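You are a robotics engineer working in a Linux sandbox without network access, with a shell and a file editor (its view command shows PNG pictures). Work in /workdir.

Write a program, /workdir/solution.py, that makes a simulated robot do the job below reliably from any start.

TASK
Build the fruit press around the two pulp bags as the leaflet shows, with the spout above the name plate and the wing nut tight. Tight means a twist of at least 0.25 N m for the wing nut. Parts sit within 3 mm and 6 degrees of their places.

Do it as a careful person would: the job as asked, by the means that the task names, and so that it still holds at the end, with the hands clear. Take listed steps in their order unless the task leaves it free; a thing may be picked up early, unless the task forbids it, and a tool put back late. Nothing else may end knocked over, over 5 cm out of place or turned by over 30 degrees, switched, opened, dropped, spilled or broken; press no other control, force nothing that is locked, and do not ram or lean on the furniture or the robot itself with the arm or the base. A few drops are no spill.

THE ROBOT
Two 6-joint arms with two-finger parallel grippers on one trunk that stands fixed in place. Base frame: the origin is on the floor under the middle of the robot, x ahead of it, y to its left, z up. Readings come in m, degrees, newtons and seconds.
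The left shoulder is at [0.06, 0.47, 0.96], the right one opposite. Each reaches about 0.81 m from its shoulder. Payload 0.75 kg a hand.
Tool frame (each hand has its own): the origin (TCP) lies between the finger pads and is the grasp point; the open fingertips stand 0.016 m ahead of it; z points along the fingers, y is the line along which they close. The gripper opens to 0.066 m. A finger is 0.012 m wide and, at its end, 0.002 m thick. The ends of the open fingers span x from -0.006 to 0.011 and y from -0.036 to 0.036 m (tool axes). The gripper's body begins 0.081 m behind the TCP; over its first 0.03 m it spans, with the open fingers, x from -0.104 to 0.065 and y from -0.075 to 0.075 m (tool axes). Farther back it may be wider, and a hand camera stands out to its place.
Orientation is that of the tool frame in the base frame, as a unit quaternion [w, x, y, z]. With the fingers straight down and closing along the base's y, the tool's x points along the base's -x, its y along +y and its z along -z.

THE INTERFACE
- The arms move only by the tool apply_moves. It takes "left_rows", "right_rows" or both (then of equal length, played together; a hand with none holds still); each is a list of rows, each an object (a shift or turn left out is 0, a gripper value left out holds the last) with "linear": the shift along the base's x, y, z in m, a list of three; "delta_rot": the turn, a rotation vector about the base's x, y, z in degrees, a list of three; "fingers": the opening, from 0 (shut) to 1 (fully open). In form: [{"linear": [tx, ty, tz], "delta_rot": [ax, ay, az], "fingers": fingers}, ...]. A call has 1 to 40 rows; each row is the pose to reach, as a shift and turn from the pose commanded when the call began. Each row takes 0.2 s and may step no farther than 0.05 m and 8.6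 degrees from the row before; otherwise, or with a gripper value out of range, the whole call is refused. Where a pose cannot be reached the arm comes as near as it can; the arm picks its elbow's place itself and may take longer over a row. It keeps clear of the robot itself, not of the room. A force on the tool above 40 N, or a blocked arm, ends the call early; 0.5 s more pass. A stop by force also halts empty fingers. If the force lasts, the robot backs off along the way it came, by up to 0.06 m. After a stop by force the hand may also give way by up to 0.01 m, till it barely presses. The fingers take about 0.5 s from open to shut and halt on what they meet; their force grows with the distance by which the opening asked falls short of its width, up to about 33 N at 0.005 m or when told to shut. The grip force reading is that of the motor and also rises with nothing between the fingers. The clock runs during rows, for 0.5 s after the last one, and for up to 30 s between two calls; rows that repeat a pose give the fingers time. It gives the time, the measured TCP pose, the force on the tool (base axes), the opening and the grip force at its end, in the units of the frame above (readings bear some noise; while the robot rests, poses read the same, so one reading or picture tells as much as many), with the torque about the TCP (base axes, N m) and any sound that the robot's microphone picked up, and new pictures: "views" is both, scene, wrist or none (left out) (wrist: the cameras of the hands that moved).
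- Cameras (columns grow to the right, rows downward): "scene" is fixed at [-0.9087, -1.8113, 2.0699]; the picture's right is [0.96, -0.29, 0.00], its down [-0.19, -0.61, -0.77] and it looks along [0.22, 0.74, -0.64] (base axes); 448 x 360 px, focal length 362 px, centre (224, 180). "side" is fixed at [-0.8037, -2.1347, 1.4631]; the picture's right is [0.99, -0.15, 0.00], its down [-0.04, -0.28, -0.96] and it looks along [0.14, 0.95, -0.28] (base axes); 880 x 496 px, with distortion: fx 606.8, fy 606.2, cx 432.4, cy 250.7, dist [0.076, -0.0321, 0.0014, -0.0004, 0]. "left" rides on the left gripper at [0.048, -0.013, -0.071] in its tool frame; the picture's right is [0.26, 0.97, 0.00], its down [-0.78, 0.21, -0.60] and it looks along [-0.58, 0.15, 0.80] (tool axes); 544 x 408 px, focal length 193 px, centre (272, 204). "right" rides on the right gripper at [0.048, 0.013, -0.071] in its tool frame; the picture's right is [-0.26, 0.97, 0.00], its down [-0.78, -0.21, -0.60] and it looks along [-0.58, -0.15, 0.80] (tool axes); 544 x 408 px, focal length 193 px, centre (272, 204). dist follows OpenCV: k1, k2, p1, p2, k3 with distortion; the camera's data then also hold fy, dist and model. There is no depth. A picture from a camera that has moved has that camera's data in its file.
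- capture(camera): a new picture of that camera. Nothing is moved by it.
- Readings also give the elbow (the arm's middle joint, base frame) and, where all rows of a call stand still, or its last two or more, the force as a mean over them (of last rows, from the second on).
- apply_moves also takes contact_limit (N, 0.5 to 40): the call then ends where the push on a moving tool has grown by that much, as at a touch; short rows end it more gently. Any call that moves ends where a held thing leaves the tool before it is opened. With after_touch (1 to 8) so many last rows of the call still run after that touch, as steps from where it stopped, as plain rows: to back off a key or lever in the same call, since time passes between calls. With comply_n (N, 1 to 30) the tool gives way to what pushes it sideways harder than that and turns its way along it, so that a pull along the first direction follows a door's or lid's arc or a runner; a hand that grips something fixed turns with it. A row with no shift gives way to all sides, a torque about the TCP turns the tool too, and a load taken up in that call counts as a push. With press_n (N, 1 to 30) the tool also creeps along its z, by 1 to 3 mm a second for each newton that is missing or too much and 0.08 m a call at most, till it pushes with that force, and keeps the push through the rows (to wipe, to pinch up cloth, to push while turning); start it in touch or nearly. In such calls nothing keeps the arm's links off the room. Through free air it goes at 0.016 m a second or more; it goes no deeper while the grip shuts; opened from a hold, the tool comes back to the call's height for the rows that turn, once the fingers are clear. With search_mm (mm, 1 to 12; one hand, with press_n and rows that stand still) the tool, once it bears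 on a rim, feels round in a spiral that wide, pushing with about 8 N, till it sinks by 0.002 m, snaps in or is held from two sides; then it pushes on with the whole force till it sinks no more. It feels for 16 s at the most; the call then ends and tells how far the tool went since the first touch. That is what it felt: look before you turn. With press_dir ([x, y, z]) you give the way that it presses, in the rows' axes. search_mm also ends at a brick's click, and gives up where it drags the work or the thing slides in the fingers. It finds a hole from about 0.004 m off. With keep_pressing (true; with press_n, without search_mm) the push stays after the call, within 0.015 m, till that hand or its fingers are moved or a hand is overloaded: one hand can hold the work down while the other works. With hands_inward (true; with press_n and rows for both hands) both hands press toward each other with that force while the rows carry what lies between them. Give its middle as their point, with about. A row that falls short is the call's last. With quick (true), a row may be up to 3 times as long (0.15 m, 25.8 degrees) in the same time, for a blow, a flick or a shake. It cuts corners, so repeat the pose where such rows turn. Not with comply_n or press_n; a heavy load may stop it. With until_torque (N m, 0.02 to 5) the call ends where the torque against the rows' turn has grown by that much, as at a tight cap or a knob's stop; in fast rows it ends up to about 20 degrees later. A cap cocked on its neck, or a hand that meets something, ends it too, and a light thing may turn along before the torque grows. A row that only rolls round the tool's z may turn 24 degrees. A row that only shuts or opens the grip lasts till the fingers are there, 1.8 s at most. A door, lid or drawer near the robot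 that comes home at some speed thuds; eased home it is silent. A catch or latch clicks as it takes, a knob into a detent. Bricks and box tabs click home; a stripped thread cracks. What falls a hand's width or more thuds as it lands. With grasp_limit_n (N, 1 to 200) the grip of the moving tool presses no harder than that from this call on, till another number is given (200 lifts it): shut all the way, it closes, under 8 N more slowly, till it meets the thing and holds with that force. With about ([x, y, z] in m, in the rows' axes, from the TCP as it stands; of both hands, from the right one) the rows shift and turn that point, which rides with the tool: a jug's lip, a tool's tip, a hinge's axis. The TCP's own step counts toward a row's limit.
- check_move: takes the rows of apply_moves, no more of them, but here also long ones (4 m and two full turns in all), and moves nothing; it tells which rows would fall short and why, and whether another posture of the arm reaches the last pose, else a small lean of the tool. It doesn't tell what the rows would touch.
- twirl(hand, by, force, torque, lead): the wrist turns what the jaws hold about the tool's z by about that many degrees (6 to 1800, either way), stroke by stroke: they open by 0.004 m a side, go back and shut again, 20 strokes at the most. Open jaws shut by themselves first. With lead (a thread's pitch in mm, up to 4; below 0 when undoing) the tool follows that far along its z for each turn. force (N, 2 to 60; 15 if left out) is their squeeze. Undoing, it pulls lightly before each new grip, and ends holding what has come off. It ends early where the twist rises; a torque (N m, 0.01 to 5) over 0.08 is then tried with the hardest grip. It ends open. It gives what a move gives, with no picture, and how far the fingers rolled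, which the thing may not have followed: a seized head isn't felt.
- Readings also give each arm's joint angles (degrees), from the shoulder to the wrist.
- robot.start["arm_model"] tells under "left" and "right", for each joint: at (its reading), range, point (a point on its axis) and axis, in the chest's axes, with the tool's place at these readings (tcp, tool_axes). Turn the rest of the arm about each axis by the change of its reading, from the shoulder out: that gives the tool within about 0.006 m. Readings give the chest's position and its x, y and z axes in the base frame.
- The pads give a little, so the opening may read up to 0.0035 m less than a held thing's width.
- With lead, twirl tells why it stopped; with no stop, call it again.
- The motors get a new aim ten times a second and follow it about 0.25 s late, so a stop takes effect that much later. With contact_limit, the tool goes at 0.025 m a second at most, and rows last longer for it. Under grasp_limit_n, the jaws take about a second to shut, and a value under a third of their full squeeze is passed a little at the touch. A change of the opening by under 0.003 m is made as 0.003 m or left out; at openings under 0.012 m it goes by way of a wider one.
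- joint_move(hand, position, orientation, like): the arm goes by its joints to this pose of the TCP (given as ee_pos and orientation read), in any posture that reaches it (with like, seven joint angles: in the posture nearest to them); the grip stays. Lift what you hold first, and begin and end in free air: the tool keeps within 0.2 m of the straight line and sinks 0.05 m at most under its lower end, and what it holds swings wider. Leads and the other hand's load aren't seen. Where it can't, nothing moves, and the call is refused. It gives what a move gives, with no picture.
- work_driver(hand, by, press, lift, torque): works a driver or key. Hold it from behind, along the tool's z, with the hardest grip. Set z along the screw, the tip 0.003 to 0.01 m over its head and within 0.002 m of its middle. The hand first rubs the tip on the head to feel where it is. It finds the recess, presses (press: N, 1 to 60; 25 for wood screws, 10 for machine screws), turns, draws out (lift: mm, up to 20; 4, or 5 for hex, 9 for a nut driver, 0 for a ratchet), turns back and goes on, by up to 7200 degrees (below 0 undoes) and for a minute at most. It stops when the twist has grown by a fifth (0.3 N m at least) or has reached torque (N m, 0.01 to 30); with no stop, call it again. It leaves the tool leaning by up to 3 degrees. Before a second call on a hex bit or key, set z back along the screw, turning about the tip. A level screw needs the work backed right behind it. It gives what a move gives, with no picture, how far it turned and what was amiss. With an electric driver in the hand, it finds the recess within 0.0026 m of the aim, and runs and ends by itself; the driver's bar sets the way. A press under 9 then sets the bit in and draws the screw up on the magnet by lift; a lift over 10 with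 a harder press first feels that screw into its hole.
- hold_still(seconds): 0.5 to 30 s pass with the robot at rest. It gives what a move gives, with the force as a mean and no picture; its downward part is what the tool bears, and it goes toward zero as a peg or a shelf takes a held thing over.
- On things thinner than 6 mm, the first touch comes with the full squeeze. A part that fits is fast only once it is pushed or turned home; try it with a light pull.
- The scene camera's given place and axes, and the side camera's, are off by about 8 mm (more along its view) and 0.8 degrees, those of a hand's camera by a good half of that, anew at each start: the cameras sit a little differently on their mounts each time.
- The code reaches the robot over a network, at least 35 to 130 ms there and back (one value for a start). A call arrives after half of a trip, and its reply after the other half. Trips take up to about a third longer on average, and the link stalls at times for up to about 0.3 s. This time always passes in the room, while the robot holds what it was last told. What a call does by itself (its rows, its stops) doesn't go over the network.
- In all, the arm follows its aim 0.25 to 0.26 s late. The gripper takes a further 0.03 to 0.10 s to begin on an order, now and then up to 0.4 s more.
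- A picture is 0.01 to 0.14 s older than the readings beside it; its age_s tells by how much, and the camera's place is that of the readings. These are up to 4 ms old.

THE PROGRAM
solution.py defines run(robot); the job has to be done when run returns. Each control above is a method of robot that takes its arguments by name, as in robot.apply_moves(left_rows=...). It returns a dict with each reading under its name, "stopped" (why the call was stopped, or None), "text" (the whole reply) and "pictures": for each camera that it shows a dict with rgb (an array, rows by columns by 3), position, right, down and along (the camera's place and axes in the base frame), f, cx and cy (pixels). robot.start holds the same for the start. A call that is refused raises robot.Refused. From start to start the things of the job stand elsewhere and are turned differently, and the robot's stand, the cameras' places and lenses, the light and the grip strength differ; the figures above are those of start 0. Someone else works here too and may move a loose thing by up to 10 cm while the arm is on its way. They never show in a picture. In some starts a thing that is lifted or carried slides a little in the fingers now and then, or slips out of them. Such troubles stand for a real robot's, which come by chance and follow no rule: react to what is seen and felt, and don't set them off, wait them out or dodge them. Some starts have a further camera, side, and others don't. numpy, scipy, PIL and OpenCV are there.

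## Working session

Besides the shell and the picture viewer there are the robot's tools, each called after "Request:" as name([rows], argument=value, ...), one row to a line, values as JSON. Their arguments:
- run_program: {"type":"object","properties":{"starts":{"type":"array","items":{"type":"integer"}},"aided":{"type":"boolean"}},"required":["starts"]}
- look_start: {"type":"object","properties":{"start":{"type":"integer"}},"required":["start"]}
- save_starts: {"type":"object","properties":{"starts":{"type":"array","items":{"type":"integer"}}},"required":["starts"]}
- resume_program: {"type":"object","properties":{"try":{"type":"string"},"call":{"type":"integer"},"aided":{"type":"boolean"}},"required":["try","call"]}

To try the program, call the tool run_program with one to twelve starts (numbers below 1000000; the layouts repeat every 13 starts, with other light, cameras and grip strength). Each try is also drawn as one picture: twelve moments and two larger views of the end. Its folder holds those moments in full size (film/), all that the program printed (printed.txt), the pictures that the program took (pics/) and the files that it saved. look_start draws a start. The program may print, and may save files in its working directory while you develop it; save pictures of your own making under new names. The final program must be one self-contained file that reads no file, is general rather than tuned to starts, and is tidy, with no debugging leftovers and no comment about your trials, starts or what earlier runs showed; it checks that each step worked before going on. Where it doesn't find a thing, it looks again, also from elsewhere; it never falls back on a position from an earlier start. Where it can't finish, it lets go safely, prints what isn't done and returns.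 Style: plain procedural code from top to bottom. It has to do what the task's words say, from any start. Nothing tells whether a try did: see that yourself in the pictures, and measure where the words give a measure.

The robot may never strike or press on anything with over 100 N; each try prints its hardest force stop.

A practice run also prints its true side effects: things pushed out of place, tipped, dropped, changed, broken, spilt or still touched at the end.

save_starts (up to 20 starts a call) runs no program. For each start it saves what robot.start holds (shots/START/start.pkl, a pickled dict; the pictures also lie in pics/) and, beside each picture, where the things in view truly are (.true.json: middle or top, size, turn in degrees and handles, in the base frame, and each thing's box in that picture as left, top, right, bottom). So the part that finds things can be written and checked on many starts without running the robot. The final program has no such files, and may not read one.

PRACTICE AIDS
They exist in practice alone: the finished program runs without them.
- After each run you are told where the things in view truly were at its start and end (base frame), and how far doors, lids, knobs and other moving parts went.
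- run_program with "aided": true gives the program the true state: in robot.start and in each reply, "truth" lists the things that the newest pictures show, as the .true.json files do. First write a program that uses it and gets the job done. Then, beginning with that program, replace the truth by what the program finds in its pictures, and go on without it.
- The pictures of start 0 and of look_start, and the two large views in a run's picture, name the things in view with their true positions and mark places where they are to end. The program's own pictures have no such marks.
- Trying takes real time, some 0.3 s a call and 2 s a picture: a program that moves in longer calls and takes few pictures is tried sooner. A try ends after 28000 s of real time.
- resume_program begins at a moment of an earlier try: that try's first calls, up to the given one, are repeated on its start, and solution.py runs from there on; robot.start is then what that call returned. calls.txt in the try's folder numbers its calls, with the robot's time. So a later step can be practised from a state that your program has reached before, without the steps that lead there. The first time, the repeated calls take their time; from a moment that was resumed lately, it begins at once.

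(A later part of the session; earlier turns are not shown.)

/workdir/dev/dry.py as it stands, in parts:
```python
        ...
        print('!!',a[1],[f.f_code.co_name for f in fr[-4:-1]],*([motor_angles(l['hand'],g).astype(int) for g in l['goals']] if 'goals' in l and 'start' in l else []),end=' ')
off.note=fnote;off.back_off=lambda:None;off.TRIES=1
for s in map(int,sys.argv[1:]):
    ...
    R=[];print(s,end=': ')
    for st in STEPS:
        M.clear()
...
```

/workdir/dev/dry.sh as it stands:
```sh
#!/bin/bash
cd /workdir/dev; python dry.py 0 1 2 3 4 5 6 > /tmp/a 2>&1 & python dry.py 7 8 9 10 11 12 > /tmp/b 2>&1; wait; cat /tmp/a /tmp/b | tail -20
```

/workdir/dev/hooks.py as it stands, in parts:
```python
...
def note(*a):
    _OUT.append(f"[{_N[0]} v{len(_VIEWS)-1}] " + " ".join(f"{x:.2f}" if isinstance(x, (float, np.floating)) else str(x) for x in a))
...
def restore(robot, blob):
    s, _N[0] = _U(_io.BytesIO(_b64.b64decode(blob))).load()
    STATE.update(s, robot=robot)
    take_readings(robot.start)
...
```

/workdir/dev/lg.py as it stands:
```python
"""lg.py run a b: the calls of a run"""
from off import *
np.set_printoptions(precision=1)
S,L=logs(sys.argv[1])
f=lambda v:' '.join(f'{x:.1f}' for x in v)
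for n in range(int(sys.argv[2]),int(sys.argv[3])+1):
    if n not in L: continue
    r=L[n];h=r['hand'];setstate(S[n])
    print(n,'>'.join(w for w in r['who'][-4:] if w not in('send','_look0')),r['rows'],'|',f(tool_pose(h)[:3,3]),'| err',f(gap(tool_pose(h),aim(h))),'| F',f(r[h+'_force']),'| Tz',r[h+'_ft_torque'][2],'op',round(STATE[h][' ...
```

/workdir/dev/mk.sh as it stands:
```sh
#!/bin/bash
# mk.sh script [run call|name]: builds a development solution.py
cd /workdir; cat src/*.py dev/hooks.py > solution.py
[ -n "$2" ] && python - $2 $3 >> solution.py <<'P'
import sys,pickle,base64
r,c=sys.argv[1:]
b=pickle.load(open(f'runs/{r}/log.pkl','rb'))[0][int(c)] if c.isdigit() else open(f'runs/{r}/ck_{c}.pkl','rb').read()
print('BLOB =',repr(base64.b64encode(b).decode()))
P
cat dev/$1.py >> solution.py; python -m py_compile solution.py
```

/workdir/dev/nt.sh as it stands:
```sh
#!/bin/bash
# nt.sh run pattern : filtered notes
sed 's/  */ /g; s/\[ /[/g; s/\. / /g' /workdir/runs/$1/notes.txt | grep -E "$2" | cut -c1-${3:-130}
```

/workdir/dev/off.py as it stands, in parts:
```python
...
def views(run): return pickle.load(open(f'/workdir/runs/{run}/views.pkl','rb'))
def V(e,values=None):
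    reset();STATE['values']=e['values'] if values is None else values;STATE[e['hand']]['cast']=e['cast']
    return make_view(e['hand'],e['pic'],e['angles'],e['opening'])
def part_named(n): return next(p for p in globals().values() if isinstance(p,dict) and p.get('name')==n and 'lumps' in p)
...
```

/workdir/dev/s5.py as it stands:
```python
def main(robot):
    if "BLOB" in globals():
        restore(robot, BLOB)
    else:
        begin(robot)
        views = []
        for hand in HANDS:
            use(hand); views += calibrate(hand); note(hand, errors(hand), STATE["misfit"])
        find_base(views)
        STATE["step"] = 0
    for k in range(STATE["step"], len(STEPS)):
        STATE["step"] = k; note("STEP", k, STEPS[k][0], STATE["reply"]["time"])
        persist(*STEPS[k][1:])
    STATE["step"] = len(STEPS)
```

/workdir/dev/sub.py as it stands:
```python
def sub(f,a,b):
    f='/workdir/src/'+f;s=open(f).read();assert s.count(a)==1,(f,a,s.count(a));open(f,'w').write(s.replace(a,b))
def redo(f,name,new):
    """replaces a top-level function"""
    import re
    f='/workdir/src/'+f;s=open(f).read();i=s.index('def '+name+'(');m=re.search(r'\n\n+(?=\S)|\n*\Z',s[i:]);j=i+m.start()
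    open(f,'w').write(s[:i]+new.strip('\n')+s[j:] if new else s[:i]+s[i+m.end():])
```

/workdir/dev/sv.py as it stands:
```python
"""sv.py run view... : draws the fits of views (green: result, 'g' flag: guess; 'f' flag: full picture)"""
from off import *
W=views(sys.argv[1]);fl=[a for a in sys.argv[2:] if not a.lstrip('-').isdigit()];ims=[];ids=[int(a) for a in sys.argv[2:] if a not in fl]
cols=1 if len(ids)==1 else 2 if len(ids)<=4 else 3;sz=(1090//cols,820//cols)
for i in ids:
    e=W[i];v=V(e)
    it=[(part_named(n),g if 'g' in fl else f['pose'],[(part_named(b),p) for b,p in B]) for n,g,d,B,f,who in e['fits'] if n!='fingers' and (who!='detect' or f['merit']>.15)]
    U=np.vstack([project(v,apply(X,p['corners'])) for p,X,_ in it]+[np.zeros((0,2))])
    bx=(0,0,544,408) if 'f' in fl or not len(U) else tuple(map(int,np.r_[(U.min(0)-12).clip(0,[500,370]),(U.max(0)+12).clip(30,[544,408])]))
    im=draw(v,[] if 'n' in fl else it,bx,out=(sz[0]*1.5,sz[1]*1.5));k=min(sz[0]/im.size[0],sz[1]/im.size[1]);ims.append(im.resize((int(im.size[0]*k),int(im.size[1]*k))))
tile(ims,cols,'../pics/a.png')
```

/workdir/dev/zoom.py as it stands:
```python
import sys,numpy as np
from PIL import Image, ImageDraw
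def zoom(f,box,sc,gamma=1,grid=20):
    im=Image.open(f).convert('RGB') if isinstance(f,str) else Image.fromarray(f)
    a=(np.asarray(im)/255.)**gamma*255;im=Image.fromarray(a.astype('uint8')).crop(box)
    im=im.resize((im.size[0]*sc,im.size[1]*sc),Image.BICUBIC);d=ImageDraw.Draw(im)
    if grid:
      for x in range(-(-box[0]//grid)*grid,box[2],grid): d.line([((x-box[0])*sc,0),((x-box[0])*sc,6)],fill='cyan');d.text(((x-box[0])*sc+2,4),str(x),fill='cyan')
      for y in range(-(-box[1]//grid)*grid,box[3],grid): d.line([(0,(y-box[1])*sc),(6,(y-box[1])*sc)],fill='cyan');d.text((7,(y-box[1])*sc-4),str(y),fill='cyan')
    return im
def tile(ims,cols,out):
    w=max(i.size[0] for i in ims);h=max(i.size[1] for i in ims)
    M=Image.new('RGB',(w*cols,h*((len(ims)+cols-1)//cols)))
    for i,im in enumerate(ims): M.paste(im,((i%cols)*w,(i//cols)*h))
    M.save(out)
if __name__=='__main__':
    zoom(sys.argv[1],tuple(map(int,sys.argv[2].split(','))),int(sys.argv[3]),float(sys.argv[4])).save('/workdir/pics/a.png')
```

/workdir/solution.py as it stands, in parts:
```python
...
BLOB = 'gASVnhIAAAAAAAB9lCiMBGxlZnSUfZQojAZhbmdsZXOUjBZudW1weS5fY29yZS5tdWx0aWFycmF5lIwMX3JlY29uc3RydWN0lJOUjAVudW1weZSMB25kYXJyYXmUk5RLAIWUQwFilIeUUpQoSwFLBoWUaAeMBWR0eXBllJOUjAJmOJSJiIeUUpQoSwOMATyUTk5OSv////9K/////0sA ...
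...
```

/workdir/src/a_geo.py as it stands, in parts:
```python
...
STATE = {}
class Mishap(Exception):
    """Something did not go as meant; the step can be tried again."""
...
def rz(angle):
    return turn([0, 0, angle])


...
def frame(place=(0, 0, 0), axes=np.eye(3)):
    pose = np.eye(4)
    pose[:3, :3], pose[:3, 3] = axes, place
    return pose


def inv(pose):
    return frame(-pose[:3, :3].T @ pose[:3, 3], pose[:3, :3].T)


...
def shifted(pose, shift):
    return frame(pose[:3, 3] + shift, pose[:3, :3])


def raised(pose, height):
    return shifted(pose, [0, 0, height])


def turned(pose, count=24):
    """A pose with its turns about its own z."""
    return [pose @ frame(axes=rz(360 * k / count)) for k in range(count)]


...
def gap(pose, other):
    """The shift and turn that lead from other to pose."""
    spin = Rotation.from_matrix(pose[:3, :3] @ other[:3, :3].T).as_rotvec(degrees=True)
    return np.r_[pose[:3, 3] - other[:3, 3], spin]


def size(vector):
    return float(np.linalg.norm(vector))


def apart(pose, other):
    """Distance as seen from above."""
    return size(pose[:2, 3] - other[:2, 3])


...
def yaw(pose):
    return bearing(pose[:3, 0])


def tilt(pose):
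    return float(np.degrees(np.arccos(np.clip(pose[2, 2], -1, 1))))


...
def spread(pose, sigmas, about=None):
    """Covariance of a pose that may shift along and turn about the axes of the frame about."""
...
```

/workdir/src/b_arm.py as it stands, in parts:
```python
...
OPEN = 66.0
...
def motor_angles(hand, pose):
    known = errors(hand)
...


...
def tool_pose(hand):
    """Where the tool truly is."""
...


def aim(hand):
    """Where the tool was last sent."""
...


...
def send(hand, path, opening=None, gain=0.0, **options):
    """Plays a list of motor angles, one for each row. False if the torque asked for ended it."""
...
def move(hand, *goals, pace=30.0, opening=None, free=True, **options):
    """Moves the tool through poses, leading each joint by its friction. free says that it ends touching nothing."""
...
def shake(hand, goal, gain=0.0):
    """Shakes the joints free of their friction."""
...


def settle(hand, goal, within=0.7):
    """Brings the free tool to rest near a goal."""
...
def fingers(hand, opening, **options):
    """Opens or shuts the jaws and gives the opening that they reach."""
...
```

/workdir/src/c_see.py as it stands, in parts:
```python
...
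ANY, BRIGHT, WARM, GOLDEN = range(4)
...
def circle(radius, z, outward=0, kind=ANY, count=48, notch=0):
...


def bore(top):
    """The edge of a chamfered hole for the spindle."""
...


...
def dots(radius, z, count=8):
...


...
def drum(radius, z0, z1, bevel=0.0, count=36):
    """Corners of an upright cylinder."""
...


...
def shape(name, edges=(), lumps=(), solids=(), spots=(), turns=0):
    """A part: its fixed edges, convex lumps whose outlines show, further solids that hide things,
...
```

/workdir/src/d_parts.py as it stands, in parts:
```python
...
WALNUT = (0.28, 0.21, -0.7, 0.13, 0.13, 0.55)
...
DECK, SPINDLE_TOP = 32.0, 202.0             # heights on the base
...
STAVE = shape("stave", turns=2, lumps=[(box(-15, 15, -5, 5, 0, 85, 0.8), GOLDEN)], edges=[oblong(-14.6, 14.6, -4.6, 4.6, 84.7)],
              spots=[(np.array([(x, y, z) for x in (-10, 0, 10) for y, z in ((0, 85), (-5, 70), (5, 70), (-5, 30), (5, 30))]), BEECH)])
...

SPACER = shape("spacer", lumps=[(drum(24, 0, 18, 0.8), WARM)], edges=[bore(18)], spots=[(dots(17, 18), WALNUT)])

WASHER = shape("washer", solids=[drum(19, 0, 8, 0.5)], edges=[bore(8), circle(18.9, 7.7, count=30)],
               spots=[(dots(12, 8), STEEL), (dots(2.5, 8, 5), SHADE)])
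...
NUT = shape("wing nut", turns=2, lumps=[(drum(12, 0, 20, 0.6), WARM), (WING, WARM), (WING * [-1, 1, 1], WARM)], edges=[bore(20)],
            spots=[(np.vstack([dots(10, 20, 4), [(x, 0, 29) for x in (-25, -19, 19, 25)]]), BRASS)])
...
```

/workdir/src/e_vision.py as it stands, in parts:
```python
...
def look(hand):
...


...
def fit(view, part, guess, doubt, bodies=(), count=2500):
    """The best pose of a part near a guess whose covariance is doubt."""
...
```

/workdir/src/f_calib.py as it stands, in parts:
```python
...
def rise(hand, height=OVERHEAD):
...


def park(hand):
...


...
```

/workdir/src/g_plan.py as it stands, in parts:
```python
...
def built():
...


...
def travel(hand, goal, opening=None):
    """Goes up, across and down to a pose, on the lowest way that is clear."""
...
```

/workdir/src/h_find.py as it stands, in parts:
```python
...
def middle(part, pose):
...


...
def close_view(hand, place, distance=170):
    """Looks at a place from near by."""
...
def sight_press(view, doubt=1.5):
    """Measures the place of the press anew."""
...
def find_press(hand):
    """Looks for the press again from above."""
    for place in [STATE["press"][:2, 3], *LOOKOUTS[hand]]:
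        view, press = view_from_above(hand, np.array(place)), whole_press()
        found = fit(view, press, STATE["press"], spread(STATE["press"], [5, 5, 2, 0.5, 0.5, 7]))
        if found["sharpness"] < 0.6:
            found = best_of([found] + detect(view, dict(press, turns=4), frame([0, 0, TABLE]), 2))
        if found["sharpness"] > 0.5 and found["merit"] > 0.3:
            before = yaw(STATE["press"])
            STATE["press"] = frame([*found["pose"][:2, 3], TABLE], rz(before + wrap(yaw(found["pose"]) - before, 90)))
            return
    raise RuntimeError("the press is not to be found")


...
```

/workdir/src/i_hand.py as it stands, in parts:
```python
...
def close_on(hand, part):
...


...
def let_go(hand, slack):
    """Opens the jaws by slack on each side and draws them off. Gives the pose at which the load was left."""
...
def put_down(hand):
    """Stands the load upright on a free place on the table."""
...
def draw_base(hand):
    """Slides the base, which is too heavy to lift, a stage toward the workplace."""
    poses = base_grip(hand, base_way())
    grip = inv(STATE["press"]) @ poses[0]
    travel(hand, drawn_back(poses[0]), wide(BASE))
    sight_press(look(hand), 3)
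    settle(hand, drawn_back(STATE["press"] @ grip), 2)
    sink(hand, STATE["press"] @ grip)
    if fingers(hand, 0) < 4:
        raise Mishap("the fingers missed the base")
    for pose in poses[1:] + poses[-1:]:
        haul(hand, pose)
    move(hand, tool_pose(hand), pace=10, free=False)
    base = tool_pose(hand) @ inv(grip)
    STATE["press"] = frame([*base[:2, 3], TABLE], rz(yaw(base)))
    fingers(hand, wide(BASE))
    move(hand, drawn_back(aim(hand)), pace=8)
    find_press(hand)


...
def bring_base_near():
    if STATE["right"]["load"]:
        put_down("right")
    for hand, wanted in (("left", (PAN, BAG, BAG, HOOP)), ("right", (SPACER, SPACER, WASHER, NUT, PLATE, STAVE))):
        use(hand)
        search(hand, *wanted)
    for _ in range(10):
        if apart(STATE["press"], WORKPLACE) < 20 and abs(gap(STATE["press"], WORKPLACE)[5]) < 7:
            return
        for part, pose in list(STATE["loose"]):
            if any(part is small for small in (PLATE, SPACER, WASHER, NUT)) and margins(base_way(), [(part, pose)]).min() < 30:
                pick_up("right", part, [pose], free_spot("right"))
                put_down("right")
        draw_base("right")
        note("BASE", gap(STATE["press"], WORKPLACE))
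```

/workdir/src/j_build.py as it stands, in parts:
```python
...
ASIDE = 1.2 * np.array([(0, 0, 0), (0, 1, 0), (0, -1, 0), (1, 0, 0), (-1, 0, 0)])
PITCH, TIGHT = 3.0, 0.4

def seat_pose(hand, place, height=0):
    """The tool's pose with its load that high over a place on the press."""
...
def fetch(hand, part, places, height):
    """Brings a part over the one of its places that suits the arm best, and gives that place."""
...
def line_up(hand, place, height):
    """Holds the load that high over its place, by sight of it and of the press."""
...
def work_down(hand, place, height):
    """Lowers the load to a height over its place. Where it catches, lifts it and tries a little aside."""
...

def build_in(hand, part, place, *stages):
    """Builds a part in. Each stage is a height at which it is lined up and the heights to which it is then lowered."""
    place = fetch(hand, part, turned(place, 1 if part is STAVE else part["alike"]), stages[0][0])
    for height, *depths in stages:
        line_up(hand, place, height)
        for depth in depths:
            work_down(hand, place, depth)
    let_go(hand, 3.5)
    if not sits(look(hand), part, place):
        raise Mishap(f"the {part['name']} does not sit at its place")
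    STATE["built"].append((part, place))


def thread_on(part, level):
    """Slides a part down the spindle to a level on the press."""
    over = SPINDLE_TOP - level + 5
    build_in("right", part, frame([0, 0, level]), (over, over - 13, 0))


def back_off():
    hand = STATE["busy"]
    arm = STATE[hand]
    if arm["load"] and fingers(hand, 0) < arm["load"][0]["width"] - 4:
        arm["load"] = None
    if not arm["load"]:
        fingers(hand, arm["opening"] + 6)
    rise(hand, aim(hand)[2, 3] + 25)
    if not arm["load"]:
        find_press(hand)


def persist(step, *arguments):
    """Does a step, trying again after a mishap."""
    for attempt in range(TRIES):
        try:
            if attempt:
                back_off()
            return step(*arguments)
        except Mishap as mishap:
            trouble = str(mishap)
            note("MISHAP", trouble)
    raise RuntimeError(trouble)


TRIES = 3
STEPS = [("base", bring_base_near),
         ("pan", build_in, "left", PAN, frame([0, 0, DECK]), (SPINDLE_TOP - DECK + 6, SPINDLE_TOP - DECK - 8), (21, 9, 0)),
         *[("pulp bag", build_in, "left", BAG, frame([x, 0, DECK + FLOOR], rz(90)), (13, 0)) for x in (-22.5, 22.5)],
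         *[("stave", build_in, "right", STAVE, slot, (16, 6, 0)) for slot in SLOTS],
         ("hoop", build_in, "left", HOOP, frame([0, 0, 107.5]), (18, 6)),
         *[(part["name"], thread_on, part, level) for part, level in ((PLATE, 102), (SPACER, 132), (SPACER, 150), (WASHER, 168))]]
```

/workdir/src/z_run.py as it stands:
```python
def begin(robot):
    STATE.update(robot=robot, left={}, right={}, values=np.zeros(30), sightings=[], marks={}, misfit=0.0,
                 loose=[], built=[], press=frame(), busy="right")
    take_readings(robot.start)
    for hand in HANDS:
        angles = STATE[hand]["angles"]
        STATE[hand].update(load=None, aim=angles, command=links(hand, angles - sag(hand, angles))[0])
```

```bash
cd /workdir/dev; ./nt.sh 026_start3 "MISHAP|BASE|GRIP" 100 | head -40; python lg.py 026_start3 190 265 | grep -E "haul" | sed 's/draw.*move//'
```

```text
[195 v-1] GRIP k180 5
[215 v1] BASE [-4.1 -19.7 0 0 0 1.6]
[215 v1] GRIP k180 2
[232 v3] BASE [-4.2 -20.1 0 0 0 1.5]
[232 v3] GRIP k180 2
[249 v5] BASE [-4.1 -19.7 0 0 0 1.5]
[249 v5] GRIP k180 2
[265 v7] BASE [-4.4 -20.1 0 0 0 1.6]
[265 v7] GRIP k180 2
[282 v9] BASE [-4.4 -20.2 0 0 0 1.6]
[282 v9] GRIP k180 2
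[298 v11] BASE [-4.2 -20.1 0 0 0 1.5]
[298 v11] GRIP k180 2
[314 v13] BASE [-4.2 -20.4 0 0 0 1.6]
[314 v13] GRIP k180 2
[330 v15] BASE [-4.5 -20.1 0 0 0 1.6]
[330 v15] GRIP k180 2
[347 v17] BASE [-4.7 -20.3 0 0 0 1.5]
[347 v17] GRIP k180 2
[363 v19] BASE [-4.9 -20.3 0 0 0 1.4]
204  11 | 333.9 -190.1 800.1 | err 18.5 -32.1 -8.2 -1.9 0.5 -5.4 | F 7.8 -12.3 -4.8 | Tz 0.18 op 16.1
205  7 | 328.0 -171.8 800.7 | err 16.3 -33.3 -10.2 -2.4 0.7 -5.1 | F 5.1 -15.1 -7.2 | Tz 0.12 op 16.4
206  6 | 326.4 -158.0 801.4 | err 16.2 -32.3 -9.5 -2.5 0.9 -5.1 | F 3.3 -17.2 -4.7 | Tz 0.19 op 16.4
207  7 | 322.1 -141.5 801.6 | err 22.5 -34.5 -9.3 -2.5 0.6 -5.8 | F 3.9 -17.3 -4.3 | Tz 0.18 op 16.4
208  10 | 328.2 -137.6 801.3 | err -13.2 -11.8 -9.6 -2.1 1.2 -0.9 | F -16.9 -15.3 1.7 | Tz -0.02 op 16.4
224  8 | 328.5 -137.8 800.0 | err 1.6 -23.5 -10.9 -2.1 1.3 -3.0 | F -7.4 -19.1 0.0 | Tz 0.29 op 16.1
225  5 | 328.5 -137.7 800.0 | err 4.6 -25.6 -10.5 -2.1 1.3 -3.5 | F -4.9 -17.3 -1.1 | Tz 0.08 op 16.1
241  8 | 328.3 -137.9 799.7 | err 0.8 -23.2 -11.2 -2.4 1.2 -3.3 | F -6.3 -18.4 -0.9 | Tz 0.34 op 16.4
242  5 | 328.3 -137.8 799.7 | err 2.4 -24.3 -10.9 -2.4 1.2 -3.6 | F -6.5 -19.1 -0.9 | Tz 0.3 op 16.4
257  8 | 328.5 -137.7 799.7 | err 1.6 -23.4 -11.2 -2.5 1.2 -3.0 | F -3.6 -16.7 -2.3 | Tz 0.27 op 16.1
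258  5 | 328.5 -137.7 799.7 | err 3.1 -24.5 -10.7 -2.3 1.1 -3.7 | F -3.9 -14.3 -0.8 | Tz 0.0 op 16.1
```

```bash
cd /workdir/dev; python - <<'E'
from sub import *
sub('i_hand.py','for pose in poses[1:] + poses[-1:]:','for pose in poses[1:] + [shifted(poses[-1], 0.5 * gap(poses[-1], poses[-2])[:3])]:')
sub('i_hand.py','WORKPLACE) < 20 and','WORKPLACE) < 22 and')
E
cat > s7.py <<'E'
def stroke(hand, angle, step, torque):
    start = aim(hand); axis = STATE["press"]
    poses = [axis @ frame([0, 0, -PITCH * a / 360], rz(-a)) @ inv(axis) @ start for a in np.arange(step, angle + 0.1, step)]
    r = send(hand, [motor_angles(hand, pose) for pose in poses], until_torque=torque)
    note("stroke", r, STATE[hand]["angles"][5], STATE["reply"][hand + "_ft_torque"], STATE["reply"][hand + "_force"], gap(tool_pose(hand), poses[-1]), STATE[hand]["opening"])
    return r
def sight_nut(hand, guess):
    view = look(hand); sight_press(view)
    found = fit(view, NUT, guess, spread(guess, [1, 1, 1.5, 1.5, 1.5, 15]), built())
    note("NUT", found["merit"], gap(inv(STATE["press"]) @ found["pose"], frame())[:3], tilt(found["pose"]), yaw(found["pose"]))
    return found["pose"]
def main(robot):
    restore(robot, BLOB)
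    hand = "right"
    places = turned(frame([0, 0, SPINDLE_TOP]))
    fetch(hand, NUT, places, 5)
    place = min(places, key=lambda p: abs(motor_angles(hand, seat_pose(hand, p))[5] + 158))
    line_up(hand, place, 5)
    note("held", STATE[hand]["load"][1])
    for h in (-3, -6, -9):
        move(hand, seat_pose(hand, place, h), pace=3, free=False); shake(hand, aim(hand))
        note("down", h, gap(tool_pose(hand), aim(hand)), STATE["reply"][hand + "_force"])
        if gap(tool_pose(hand), aim(hand))[2] > 2.5: break
    stroke(hand, 165 - STATE[hand]["aim"][5], 7, 0.3)
    grip = NUT["grips"][0]
    for k in range(2):
        nut = tool_pose(hand) @ inv(grip); STATE[hand]["load"] = None
        fingers(hand, OPEN)
        move(hand, aim(hand) @ frame(axes=rz(-179)))
        nut = sight_nut(hand, nut @ frame(axes=rz(180)))
        goal = frame([*STATE["press"][:2, 3], nut[2, 3]], rz(yaw(nut))) @ grip
        settle(hand, goal)
        close_on(hand, NUT)
        stroke(hand, 165 - STATE[hand]["aim"][5], 7, 0.3)
E
./mk.sh s7 025_start0 786
```

```text
(no output)
```

Request:
resume_program(try="025_start0", call=786)

```text
start 0: the program ran to its end; ended at 2329 s after 46 calls; force stops 0; side effects: press nut is still touched; picture: runs/027_start0/film.png
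truly, at the start (base frame, m): press base middle [0.547, 0.023, 0.851], turned -88.0 degrees; juice pan middle [0.541, 0.205, 0.763], turned -86.0 degrees; pulp bag middle [0.634, 0.364, 0.781], turned -2.0 degrees; pulp bag middle [0.636, 0.424, 0.781], turned -2.0 degrees; basket stave middle [0.557, -0.141, 0.798], turned -71.0 degrees; basket stave middle [0.574, -0.19, 0.798], turned -71.0 degrees; basket stave middle [0.591, -0.239, 0.798], turned -71.0 degrees; basket stave middle [0.607, -0.288, 0.798], turned -71.0 degrees; basket stave middle [0.611, -0.123, 0.798], turned -71.0 degrees; basket stave middle [0.627, -0.172, 0.798], turned -71.0 degrees; basket stave middle [0.644, -0.221, 0.798], turned -71.0 degrees; basket stave middle [0.66, -0.271, 0.798], turned -71.0 degrees; basket hoop middle [0.46, 0.425, 0.758], turned -72.0 degrees; pressing plate middle [0.496, -0.42, 0.765], turned -75.0 degrees; spacer block middle [0.484, -0.102, 0.759], turned -88.0 degrees; spacer block middle [0.484, -0.171, 0.759], turned -106.0 degrees
truly, at the end (base frame, m): press base middle [0.339, -0.115, 0.851], turned -103.0 degrees; juice pan middle [0.328, -0.112, 0.795], turned -105.0 degrees; pulp bag middle [0.362, -0.123, 0.826], turned -106.0 degrees; pulp bag middle [0.319, -0.113, 0.826], turned -103.0 degrees; basket stave middle [0.314, -0.073, 0.829], turned -149.0 degrees; basket stave middle [0.387, -0.127, 0.829], turned 75.0 degrees; basket stave middle [0.351, -0.068, 0.829], turned 166.0 degrees; basket stave middle [0.381, -0.09, 0.829], turned 120.0 degrees; basket stave middle [0.297, -0.14, 0.829], turned -59.0 degrees; basket stave middle [0.326, -0.163, 0.829], turned -14.0 degrees; basket stave middle [0.292, -0.103, 0.829], turned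 -104.0 degrees; basket stave middle [0.364, -0.157, 0.829], turned 31.0 degrees; basket hoop middle [0.339, -0.116, 0.866], turned 149.0 degrees; pressing plate middle [0.34, -0.115, 0.868], turned -26.0 degrees; spacer block middle [0.339, -0.115, 0.892], turned -163.0 degrees; spacer block middle [0.338, -0.116, 0.91], turned -92.0 degrees
```

```bash
cd /workdir/dev; ./nt.sh 027_start0 "." 150 | head -60
```

```text
[790 v0] sight_loose wing nut 0.58 0.69 [1.5 -0.8 -0.2 0 -0 0.3]
[799 v1] sight_load wing nut 0.54 0.66 [0.3 0.2 0.2 0.5 -0.2 0.3]
[799 v1] sight_load wing nut 0.54 0.67 [0.6 0.7 -0.1 1.7 -0.8 0.5]
[799 v1] room 8.31
[806 v2] sight_load wing nut 0.57 0.65 [-0.2 -0.2 0.2 -0.5 0.4 -0.1]
[806 v2] sight_load wing nut 0.59 0.68 [-0.7 -0.5 0.2 -1.4 1.9 0.2]
[806 v2] sight_press base 0.50 0.70 [0.4 0.4 -0.2 -0 0.3 0.1]
[806 v2] miss [0.9 0.5 -0.1 0.5 -0.4 0.1]
[806 v2] held [[-1 0 0 -0.4]
 [0 1 -0 -0 ]
 [-0 -0 -1 21 ]
 [0 0 0 1 ]]
[808 v2] down -3 [-0.5 -0.4 0.3 -0.2 0 0.1] [-0.3, 0.3, -1.9]
[810 v2] down -6 [-1.3 -0.5 0.9 -0.2 0 0.1] [-0.2, -0.1, -1.6]
[812 v2] down -9 [-1 -0.3 0.4 -0.1 0.1 0.2] [-0.3, -0.9, -2.7]
[815 v2] stroke True 162.42 [-0.03, 0.1, 0.09] [4.0, 5.3, 0.2] [-0.5 0.6 -3 -0.2 0.6 0.6] 22.00
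[819 v3] sight_press base 0.44 0.62 [-0.4 -0.3 -0.1 0.4 -0.2 0.3]
[819 v3] sight_nut wing nut 0.59 0.67 [-0.5 -0.6 -2.5 0.1 -0.5 0.4]
[819 v3] NUT 0.59 [0.7 -0.4 184.8] 1.14 69.94
[824 v3] stroke True 164.12 [0.16, -0.1, 0.12] [-2.3, -4.1, -0.2] [-0.7 -0.3 1 -0.3 0.2 0.6] 22.00
[828 v4] sight_press base 0.44 0.62 [-0 -0.4 0.2 0.4 -0.2 0 ]
[828 v4] sight_nut wing nut 0.61 0.70 [0.3 0.4 0.3 0.2 -0.3 -0.1]
[828 v4] NUT 0.61 [0.5 -0.2 184.4] 0.18 68.39
[832 v4] stroke True 158.81 [0.1, 0.1, 0.11] [-0.3, -0.7, 0.7] [-0.6 1.3 0.1 -0.2 -0.1 0.6] 22.00
[832 v4] real 177.03 cpu 6.92
```

```bash
cd /workdir/dev; python lg.py 027_start0 813 816;  python lg.py 027_start0 823 825; python lg.py 027_start0 831 832; python sv.py 027_start0 1 2 3 4 n
```

```text
813 stroke 22 | 335.5 -113.6 967.1 | err -1.7 0.3 4.1 -0.2 -0.4 0.9 | F -1.3 -1.2 -1.4 | Tz 0.04 op 22.0
814 stroke 23 | 337.1 -113.5 958.7 | err -0.3 0.6 -3.0 -0.3 0.6 0.6 | F 3.0 5.8 -0.5 | Tz 0.09 op 22.0
815 stroke 2 | 336.9 -113.6 958.6 | err -0.5 0.6 -3.0 -0.2 0.6 0.6 | F 4.0 5.3 0.2 | Tz 0.09 op 22.0
816 fingers 6 | 337.6 -114.1 958.8 | err 0.2 0.0 -2.8 -0.3 0.5 0.4 | F 3.7 4.4 -1.0 | Tz 0.05 op 66.0
823 stroke 22 | 336.4 -114.7 955.6 | err -0.5 -0.3 0.9 -0.3 0.0 0.9 | F -0.5 0.5 0.6 | Tz 0.11 op 22.0
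824 stroke 5 | 336.2 -114.7 955.5 | err -0.7 -0.3 1.0 -0.3 0.2 0.6 | F -2.3 -4.1 -0.2 | Tz 0.12 op 22.0
825 fingers 6 | 337.2 -115.2 955.6 | err 0.2 -0.9 1.1 -0.5 -0.1 0.1 | F -1.2 -3.0 -2.1 | Tz 0.07 op 65.6
831 stroke 22 | 336.1 -113.5 954.4 | err -0.8 1.3 -0.1 -0.1 -0.1 0.4 | F -1.1 -0.9 -0.1 | Tz 0.15 op 22.0
832 stroke 4 | 336.3 -113.5 954.4 | err -0.6 1.3 0.1 -0.2 -0.1 0.6 | F -0.3 -0.7 0.7 | Tz 0.11 op 22.0
```

View /workdir/pics/a.png

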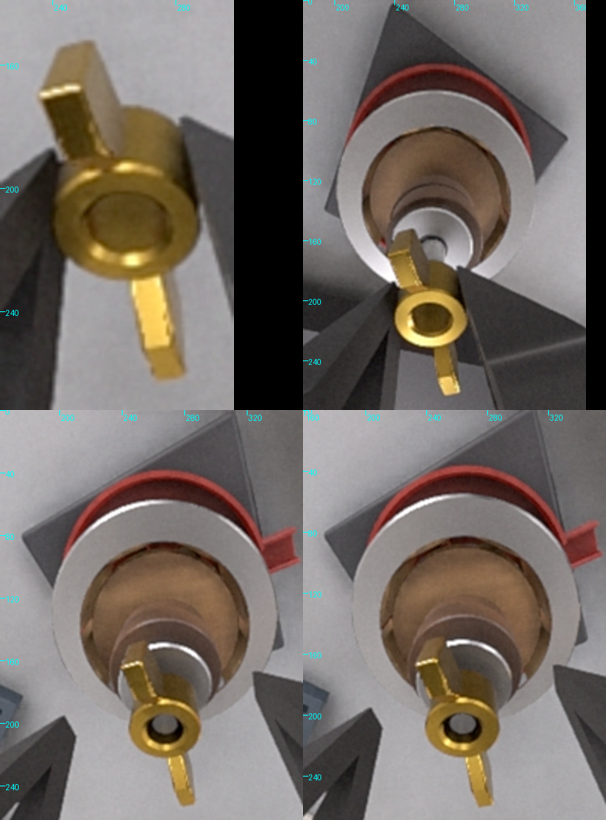

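```bash
cd /workdir/dev; tail -1 ../runs/027_start0/calls.txt | cut -c1-100; python - <<'E'
s=open('s7.py').read()
i=s.index('    places = turned');j=s.index('    grip = NUT')
s=s[:i]+s[j:]
s=s.replace('range(2)','range(16)').replace('''        stroke(hand, 165 - STATE[hand]["aim"][5], 7, 0.3)
''','''        if not stroke(hand, 165 - STATE[hand]["aim"][5], 7, 0.15): break
''')
open('s8.py','w').write(s)
E
./mk.sh s8 027_start0 832
```

```text
832 2328.8 s apply_moves
```

Request:
resume_program(try="027_start0", call=832)

```text
start 0: the program ran to its end; ended at 2659 s after 102 calls; force stops 0; side effects: press nut is still touched; picture: runs/028_start0/film.png
truly, at the start (base frame, m): press base middle [0.547, 0.023, 0.851], turned -88.0 degrees; juice pan middle [0.541, 0.205, 0.763], turned -86.0 degrees; pulp bag middle [0.634, 0.364, 0.781], turned -2.0 degrees; pulp bag middle [0.636, 0.424, 0.781], turned -2.0 degrees; basket stave middle [0.557, -0.141, 0.798], turned -71.0 degrees; basket stave middle [0.574, -0.19, 0.798], turned -71.0 degrees; basket stave middle [0.591, -0.239, 0.798], turned -71.0 degrees; basket stave middle [0.607, -0.288, 0.798], turned -71.0 degrees; basket stave middle [0.611, -0.123, 0.798], turned -71.0 degrees; basket stave middle [0.627, -0.172, 0.798], turned -71.0 degrees; basket stave middle [0.644, -0.221, 0.798], turned -71.0 degrees; basket stave middle [0.66, -0.271, 0.798], turned -71.0 degrees; basket hoop middle [0.46, 0.425, 0.758], turned -72.0 degrees; pressing plate middle [0.496, -0.42, 0.765], turned -75.0 degrees; spacer block middle [0.484, -0.102, 0.759], turned -88.0 degrees; spacer block middle [0.484, -0.171, 0.759], turned -106.0 degrees
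truly, at the end (base frame, m): press base middle [0.339, -0.115, 0.851], turned -103.0 degrees; juice pan middle [0.328, -0.112, 0.795], turned -105.0 degrees; pulp bag middle [0.319, -0.113, 0.826], turned -103.0 degrees; basket stave middle [0.314, -0.073, 0.829], turned -149.0 degrees; basket stave middle [0.351, -0.068, 0.829], turned 166.0 degrees; basket stave middle [0.381, -0.09, 0.829], turned 120.0 degrees; basket stave middle [0.297, -0.14, 0.829], turned -59.0 degrees; basket stave middle [0.326, -0.163, 0.829], turned -14.0 degrees; basket stave middle [0.292, -0.103, 0.829], turned -104.0 degrees; basket stave middle [0.364, -0.158, 0.829], turned 31.0 degrees; basket hoop middle [0.339, -0.116, 0.866], turned 149.0 degrees; pressing plate middle [0.34, -0.115, 0.868], turned -26.0 degrees; spacer block middle [0.339, -0.115, 0.892], turned -163.0 degrees; spacer block middle [0.339, -0.116, 0.91], turned -92.0 degrees; thrust washer middle [0.34, -0.115, 0.923], turned -92.0 degrees; wing nut middle [0.339, -0.115, 0.941], turned -1.0 degrees
```

```bash
cd /workdir/dev; ./nt.sh 028_start0 "NUT|stroke|STOP|TEXT|Err|Mish" 170 | head -60
```

```text
[836 v0] NUT 0.62 [0.6 -0.5 183.1] 0.19 74.15
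[840 v0] stroke True 159.79 [0.05, 0.08, 0.11] [2.2, 3.5, 0.0] [-0.4 2.1 0.6 0.2 -0.3 0.8] 22.00
[844 v1] NUT 0.60 [0.4 -0.8 181.7] 0.39 72.98
[850 v1] stroke True 160.98 [0.05, 0.11, 0.13] [0.2, -0.1, 0.6] [-0.2 1.2 1.1 -0.1 -0.2 0.9] 22.00
[854 v2] NUT 0.61 [0.5 -0.4 181.2] 0.25 71.79
[858 v2] stroke True 162.09 [0.12, -0.01, 0.15] [-0.5, -1.5, -0.5] [-0.9 -0.2 -0.2 -0.4 0.2 0.8] 22.00
[862 v3] NUT 0.60 [0.5 0.1 180.7] 0.25 70.59
[868 v3] stroke True 163.17 [0.12, -0.11, 0.15] [-3.3, -2.6, -0.3] [-0.9 -0.6 0.8 -0.2 0.2 0.9] 22.00
[872 v4] NUT 0.63 [0.6 0.4 180.3] 0.20 69.31
[879 v4] stroke True 157.59 [0.09, -0.03, 0.11] [0.1, 0.4, 0.4] [-0.6 0.6 0.7 -0.1 -0 0.8] 22.00
[883 v5] NUT 0.60 [0.5 -0 179.3] 0.39 75.50
[888 v5] stroke True 158.63 [0.16, -0.01, 0.12] [-3.1, -3.5, -0.3] [-0.8 0.3 0.8 -0.3 0 0.6] 22.00
[892 v6] NUT 0.63 [0.7 0.1 178.3] 0.32 73.79
[896 v6] stroke True 160.31 [0.12, 0.06, 0.13] [0.5, -1.6, 0.2] [-0.8 0.4 0.2 -0.3 -0.1 0.8] 22.00
[900 v7] NUT 0.61 [0.8 0.1 177.4] 0.46 72.77
[907 v7] stroke True 161.29 [0.21, -0.04, 0.15] [0.3, -1.4, 0.5] [-0.6 0.7 0.4 -0.2 0 0.6] 22.00
[911 v8] NUT 0.57 [0.4 -0.3 176.4] 0.76 71.40
[915 v8] stroke True 163.04 [0.08, 0.13, 0.12] [-0.9, 0.3, 0.0] [-0.3 1.2 0.6 -0.1 -0.1 0.3] 22.00
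[919 v9] NUT 0.56 [0.7 -0.4 175.6] 0.73 69.52
[924 v9] stroke True 164.68 [-0.01, 0.14, 0.11] [0.7, 0.2, 0.0] [-0.7 1.1 1.4 0 -0.1 0.5] 22.00
[928 v10] NUT 0.55 [0.8 0.1 175.1] 0.58 68.01
[934 v10] STOPPED stopped in row 11 (right hand): the torque grew by the amount asked; the commanded pose is now the measured one
[934 v10] stroke False 54.12 [-0.06, -0.03, -0.26] [-0.4, 1.2, 0.6] [-1.1 0.6 1.2 -0.1 0.1 105.6] 22.00
```

```bash
cd /workdir/dev; python - <<'E'
s=open('s7.py').read()
s=s[:s.index('    places = turned')]+'''    nut = sight_nut(hand, tool_pose(hand) @ inv(NUT["grips"][0]))
    for k in range(60):
        q = STATE[hand]["aim"] + [0, 0, 0, 0, 0, 1 if k < 10 else 2]
        send(hand, [q] * 3)
        note("T", q[5], STATE[hand]["angles"][5], STATE["reply"][hand + "_ft_torque"][2], STATE[hand]["opening"])
        if k % 8 == 7: nut = sight_nut(hand, nut)
        if STATE["reply"][hand + "_ft_torque"][2] > 0.8: break
    fingers(hand, OPEN)
    sight_nut(hand, nut)
    park(hand)
'''
open('s9.py','w').write(s)
E
./mk.sh s9 028_start0 934
```

```text
(no output)
```

Request:
resume_program(try="028_start0", call=934)

```text
start 0: the program ran to its end; ended at 2723 s after 48 calls; force stops 0; side effects: none; picture: runs/029_start0/film.png
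truly, at the start (base frame, m): press base middle [0.547, 0.023, 0.851], turned -88.0 degrees; juice pan middle [0.541, 0.205, 0.763], turned -86.0 degrees; pulp bag middle [0.634, 0.364, 0.781], turned -2.0 degrees; pulp bag middle [0.636, 0.424, 0.781], turned -2.0 degrees; basket stave middle [0.557, -0.141, 0.798], turned -71.0 degrees; basket stave middle [0.574, -0.19, 0.798], turned -71.0 degrees; basket stave middle [0.591, -0.239, 0.798], turned -71.0 degrees; basket stave middle [0.607, -0.288, 0.798], turned -71.0 degrees; basket stave middle [0.611, -0.123, 0.798], turned -71.0 degrees; basket stave middle [0.627, -0.172, 0.798], turned -71.0 degrees; basket stave middle [0.644, -0.221, 0.798], turned -71.0 degrees; basket stave middle [0.66, -0.271, 0.798], turned -71.0 degrees; basket hoop middle [0.46, 0.425, 0.758], turned -72.0 degrees; pressing plate middle [0.496, -0.42, 0.765], turned -75.0 degrees; spacer block middle [0.484, -0.102, 0.759], turned -88.0 degrees; spacer block middle [0.484, -0.171, 0.759], turned -106.0 degrees
truly, at the end (base frame, m): press base middle [0.339, -0.115, 0.851], turned -103.0 degrees; juice pan middle [0.328, -0.113, 0.795], turned -105.0 degrees; pulp bag middle [0.319, -0.113, 0.826], turned -104.0 degrees; basket stave middle [0.387, -0.128, 0.829], turned 75.0 degrees; basket stave middle [0.297, -0.14, 0.829], turned -60.0 degrees; basket stave middle [0.326, -0.163, 0.829], turned -15.0 degrees; basket stave middle [0.364, -0.158, 0.829], turned 30.0 degrees; basket hoop middle [0.339, -0.116, 0.866], turned 148.0 degrees; pressing plate middle [0.34, -0.115, 0.868], turned -26.0 degrees; spacer block middle [0.339, -0.115, 0.892], turned -164.0 degrees; spacer block middle [0.339, -0.116, 0.91], turned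 -92.0 degrees; thrust washer middle [0.34, -0.115, 0.923], turned -92.0 degrees; wing nut middle [0.339, -0.115, 0.941], turned -37.0 degrees; passion fruit sorbet round middle [0.5, 0.715, 0.765], turned -90.0 degrees; pulp dish middle [0.635, 0.394, 0.755], turned -92.0 degrees; coconut sorbet round middle [0.57, 0.715, 0.765], turned -90.0 degrees
```

```bash
cd /workdir/dev; ./nt.sh 029_start0 "NUT|\] T |STOP|TEXT|Err|Mish" 170 | cut -d']' -f2- | tr '\n' ';'
```

```text
 STOPPED stopped in row 11 (right hand): the torque grew by the amount asked; the commanded pose is now the measured one; NUT 0.54 [0.5 -0.2 175.3] 1.41 -0.65; T 55.12 53.85 0.09 22.00; T 56.12 54.89 0.25 22.00; T 57.12 55.53 0.27 22.00; T 58.12 56.63 0.31 22.00; T 59.12 58.20 0.26 22.00; T 60.12 58.78 0.30 22.00; T 61.12 59.98 0.32 22.00; T 62.12 60.85 0.32 22.00; NUT 0.53 [0.3 -0.3 175.7] 2.00 -6.72; T 63.12 61.48 0.29 22.00; T 64.12 62.74 0.33 22.00; T 66.12 64.71 0.35 22.20; T 68.12 66.90 0.41 22.20; T 70.12 68.91 0.37 22.20; T 72.12 70.83 0.42 22.20; T 74.12 72.60 0.40 22.20; T 76.12 74.61 0.44 22.20; NUT 0.56 [-0 -0.1 175.5] 1.97 -16.24; T 78.12 76.94 0.42 22.20; T 80.12 78.66 0.41 22.40; T 82.12 81.18 0.39 22.40; T 84.12 82.85 0.35 22.70; T 86.12 85.04 0.34 22.70; T 88.12 87.75 0.06 22.40; T 90.12 89.76 0.23 22.20; T 92.12 91.12 0.35 22.20; NUT 0.50 [-0 -0.1 175.7] 2.25 -17.81; T 94.12 93.31 0.30 22.00; T 96.12 95.66 0.23 22.00; T 98.12 97.66 0.24 21.80; T 100.12 99.20 0.36 21.60; T 102.12 100.91 0.43 21.60; T 104.12 102.90 0.47 21.60; T 106.12 104.56 0.59 21.60; T 108.12 106.79 0.61 21.60; NUT 0.50 [-0.2 0.4 176 ] 2.44 -24.86; T 110.12 108.41 0.65 21.60; T 112.12 110.35 0.69 21.60; T 114.12 112.14 0.78 21.60; T 116.12 114.12 0.77 21.80; T 118.12 116.38 0.80 21.80; T 120.12 118.20 0.84 21.80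; NUT 0.55 [-0 1.1 175 ] 1.22 -37.02;
```

```bash
cd /workdir/dev; cat > q1.py <<'E'
from off import *
np.set_printoptions(precision=1)
W=views(sys.argv[1])
S2=shape("spacer", lumps=[(drum(24, 0, 18, 0.8), ANY)], edges=[bore(18),circle(23.6,17.6,count=36)], spots=[(dots(17, 18), WALNUT)])
prev=None
for i,e in enumerate(W):
    for n,g,d,B,f,who in e['fits']:
        p=part_named(n) if n!='fingers' else None
        if who=='sits' or (n=='spacer' and who in('sight_loose',)):
            B=[(part_named(b),x) for b,x in B];v=V(e);out=[]
            for P in [p]+[S2]*(n=='spacer'):
                for vv in [v]+([prev] if prev and who=='sits' else []):
                    a=fit(vv,P,g,d,B);b=fit(vv,P,g,spread(g,[5,5,5,6,6,6 if p['turns'] else .1]),B)
                    out.append(f"{a['merit']:.2f}/{a['sharpness']:.2f} w{b['merit']:.2f} {size(gap(b['pose'],g)[:3]):.0f},{size(gap(b['pose'],g)[3:]):.0f}")
            print(i,who,n,' | '.join(out))
            if who=='sits': prev=v
E
python q1.py 025_start0
```

```text
23 sight_loose spacer 0.72/0.77 w0.73 1,1 | 0.74/0.79 w0.76 1,1
25 sight_loose spacer 0.73/0.81 w0.75 1,1 | 0.75/0.83 w0.75 1,1
47 sits pan 0.50/0.85 w0.50 2,0
51 sits pulp bag 0.53/0.65 w0.54 1,1 | 0.03/0.12 w0.06 7,5
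56 sits pulp bag 0.48/0.69 w0.48 3,1 | 0.02/0.05 w0.09 14,3
63 sits stave 0.43/0.48 w0.46 4,4 | 0.00/0.02 w0.10 12,19
70 sits stave 0.46/0.52 w0.46 4,4 | 0.02/0.08 w0.21 18,6
74 sits stave 0.50/0.68 w0.50 1,3 | 0.00/0.00 w0.00 1,8
81 sits stave 0.50/0.54 w0.50 1,2 | 0.03/0.15 w0.19 16,16
86 sits stave 0.56/0.60 w0.56 1,2 | 0.08/0.20 w0.21 6,7
90 sits stave 0.45/0.50 w0.48 4,3 | 0.18/0.26 w0.10 10,15
95 sits stave 0.57/0.60 w0.61 2,3 | 0.11/0.19 w0.12 2,3
101 sits stave 0.56/0.58 w0.59 2,3 | 0.19/0.28 w0.25 12,9
106 sits hoop 0.70/0.72 w0.70 1,0 | 0.17/0.26 w0.19 8,14
119 sits pressing plate 0.47/0.49 w0.50 2,3 | 0.13/0.22 w0.17 10,7
120 sight_loose spacer 0.73/0.75 w0.74 1,1 | 0.79/0.81 w0.79 0,1
123 sits spacer 0.12/0.12 w0.14 14,7 | 0.10/0.14 w0.15 10,9 | 0.54/0.57 w0.55 2,2 | 0.20/0.32 w0.22 1,1
124 sight_loose spacer 0.72/0.74 w0.75 2,1 | 0.78/0.80 w0.81 1,2
127 sits spacer 0.28/0.29 w0.29 2,2 | 0.12/0.12 w0.25 17,6 | 0.56/0.60 w0.59 2,2 | 0.31/0.32 w0.33 12,4
131 sits washer 0.50/0.57 w0.50 2,1 | 0.05/0.15 w0.13 17,3
```

```bash
cd /workdir/dev; python - <<'E'
from sub import *
sub('d_parts.py','''SPACER = shape("spacer", lumps=[(drum(24, 0, 18, 0.8), WARM)], edges=[bore(18)], spots=[(dots(17, 18), WALNUT)])''',
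'''SPACER = shape("spacer", lumps=[(drum(24, 0, 18, 0.8), ANY)], edges=[bore(18), circle(23.6, 17.6, count=36)],
               spots=[(dots(17, 18), WALNUT)])''')
sub('h_find.py','if found["sharpness"] > 0.5 and found["merit"] > 0.3:','if found["sharpness"] > 0.43 and found["merit"] > 0.33:')
sub('j_build.py','PITCH, TIGHT = 3.0, 0.4','PITCH = 1.75\nTIGHT = 0.45        # N m beyond what the freely running nut takes\nTRIES = 6')
redo('j_build.py','sits','''
def check_seat(hand, part, place):
    """Makes sure that a part is seen at its place. If it is seen askew near by, it counts as loose."""
    goal, spin = STATE["press"] @ place, 1 if part["turns"] else 0.01
    for again in (False, True):
        view = close_view(hand, middle(part, goal) + [0, 0, 30]) if again else look(hand)
        seated, askew = [fit(view, part, goal, spread(goal, doubt * np.array([1, 1, 1, 1.1, 1.1, 1.3 * spin])), built()) for doubt in (1.4, 5)]
        found = askew if askew["merit"] > 1.25 * seated["merit"] + 0.03 else seated
        miss = gap(found["pose"], goal)
        note("SITS", part["name"], seated["merit"], askew["merit"], miss)
        seen = found["merit"] > 0.75 * part["merit"]
        if seen and size(miss[:2]) < 3.5 and abs(miss[2]) < 5 and size(miss[3:]) < 6:
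            return
    if seen:
        STATE["loose"].append((part, found["pose"]))
    raise Mishap(f"the {part['name']} does not sit at its place")
''')
redo('j_build.py','build_in','''
def build_in(hand, part, place, *stages):
    """Builds a part in. Each stage is a height at which it is lined up and the heights to which it is then lowered.
    A part that was lost over its place may have dropped into it."""
    if STATE[hand]["load"] or not STATE["brought"]:
        place = fetch(hand, part, turned(place, 1 if part is STAVE else part["alike"]), stages[0][0])
        STATE["brought"] = True
        for height, *depths in stages:
            line_up(hand, place, height)
            for depth in depths:
                work_down(hand, place, depth)
        let_go(hand, 3.5)
    STATE["brought"] = False
    check_seat(hand, part, place)
    STATE["built"].append((part, place))
''')
redo('j_build.py','thread_on','''
def thread_on(part, level):
    """Slides a part down the spindle to a level on the press."""
    over = SPINDLE_TOP - level + 5
    build_in("right", part, frame([0, 0, level]), (over, over - 13, 0))


def sight_nut(hand):
    """Measures the level and the turn of the nut on the spindle."""
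    view = look(hand)
    sight_press(view)
    *below, (_, guess) = built()
    found = fit(view, NUT, guess, spread(guess, [1, 1, 1.5, 1.5, 1.5, 30]), below)
    place = inv(STATE["press"]) @ found["pose"]
    note("NUT", found["merit"], place[:3, 3], tilt(place), yaw(place))
    if found["merit"] < NUT["merit"] or tilt(place) > 6:
        raise Mishap("the wing nut is not seen upright on the spindle")
    STATE["built"][-1] = NUT, frame([0, 0, place[2, 3]], rz(yaw(place)))


def grip_nut(hand):
    """Rolls the open jaws back round the wings and grips the hub between them."""
    def grip():
        sides = [pose @ NUT["grips"][0] for pose in turned(built()[-1][1], 2)]
        return min(sides, key=lambda pose: abs(motor_angles(hand, pose)[5] + 75))

    fingers(hand, OPEN)
    if apart(aim(hand), grip()) > 4:
        travel(hand, raised(grip(), 35))
        sight_nut(hand)
    move(hand, grip(), pace=6)
    sight_nut(hand)
    settle(hand, grip())
    close_on(hand, NUT)


def turn_nut(hand, angle, **options):
    """Turns the gripped nut down its thread. False if the torque asked for ended that."""
    axis, start, before = STATE["press"], aim(hand), STATE[hand]["angles"][5]
    screws = [axis @ frame([0, 0, -1.5 * PITCH * a / 360], rz(-a)) @ inv(axis) for a in np.linspace(0, angle, int(angle / 7) + 3)[1:]]
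    free = send(hand, [motor_angles(hand, screw @ start) for screw in screws], **options)
    STATE["built"][-1] = NUT, STATE["built"][-1][1] @ frame(axes=rz(before - STATE[hand]["angles"][5]))
    return free


def tighten_nut(hand):
    """Runs the nut down in half turns. Once it bears, goes on in small steps till it is tight."""
    arm, idle = STATE[hand], []
    for _ in range(30):
        grip_nut(hand)
        if turn_nut(hand, 160 - arm["aim"][5], until_torque=0.15):
            idle.append(STATE["reply"][hand + "_ft_torque"][2])
            continue
        while arm["aim"][5] < 160:
            turn_nut(hand, 3)
            note("TWIST", STATE["reply"][hand + "_ft_torque"][2], np.median(idle or [0.15]))
            if STATE["reply"][hand + "_ft_torque"][2] > np.median(idle or [0.15]) + TIGHT:
                fingers(hand, OPEN)
                sight_nut(hand)
                if STATE["built"][-1][1][2, 3] > LEVELS["wing nut"] + 3.5:
                    raise RuntimeError("the wing nut is stuck above the washer")
                return
    raise RuntimeError("the wing nut does not get tight")
'''.replace('LEVELS["wing nut"] + 3.5','STATE["built"][-2][1][2, 3] + 12'))
redo('j_build.py','back_off','''
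def back_off(regrip):
    """Gets clear after a mishap and takes stock. With regrip, a load is put down to be taken anew."""
    hand = STATE["busy"]
    arm = STATE[hand]
    if arm["load"] and fingers(hand, 0) < arm["load"][0]["width"] - 4:
        arm["load"] = None
    if not arm["load"]:
        fingers(hand, arm["opening"] + 8)
    rise(hand, aim(hand)[2, 3] + 25)
    if arm["load"] and regrip:
        put_down(hand)
    if not arm["load"]:
        find_press(hand)
''')
sub('j_build.py','                back_off()','                back_off(attempt % 2 == 0)')
sub('j_build.py','TRIES = 3\n','')
sub('j_build.py','''(SPACER, 150), (WASHER, 168))]]''','''(SPACER, 150), (WASHER, 168), (NUT, 188))],
         ("tightening", tighten_nut, "right")]''')
sub('z_run.py','busy="right")','busy="right", brought=False)')
E
sed -i 's/off.back_off=lambda:None/off.back_off=lambda r:None/; s/for st in STEPS:/for st in STEPS[:-1]:/' dry.py; ./dry.sh | grep -E '!|\(|Err'
sed 's/^    for k in range/    STATE.setdefault("brought", False)\n&/' -i s5.py; echo '    park("right")' >> s5.py; ./mk.sh s5 025_start0 786
```

```text
0: s255x2 k270x3 k180x6 k180x2 Traceback (most recent call last):
    try: persist(*st[1:])
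    return step(*arguments)
KeyError: 'brought'
7: k270x6 k270x2 Traceback (most recent call last):
    try: persist(*st[1:])
    return step(*arguments)
KeyError: 'brought'
```

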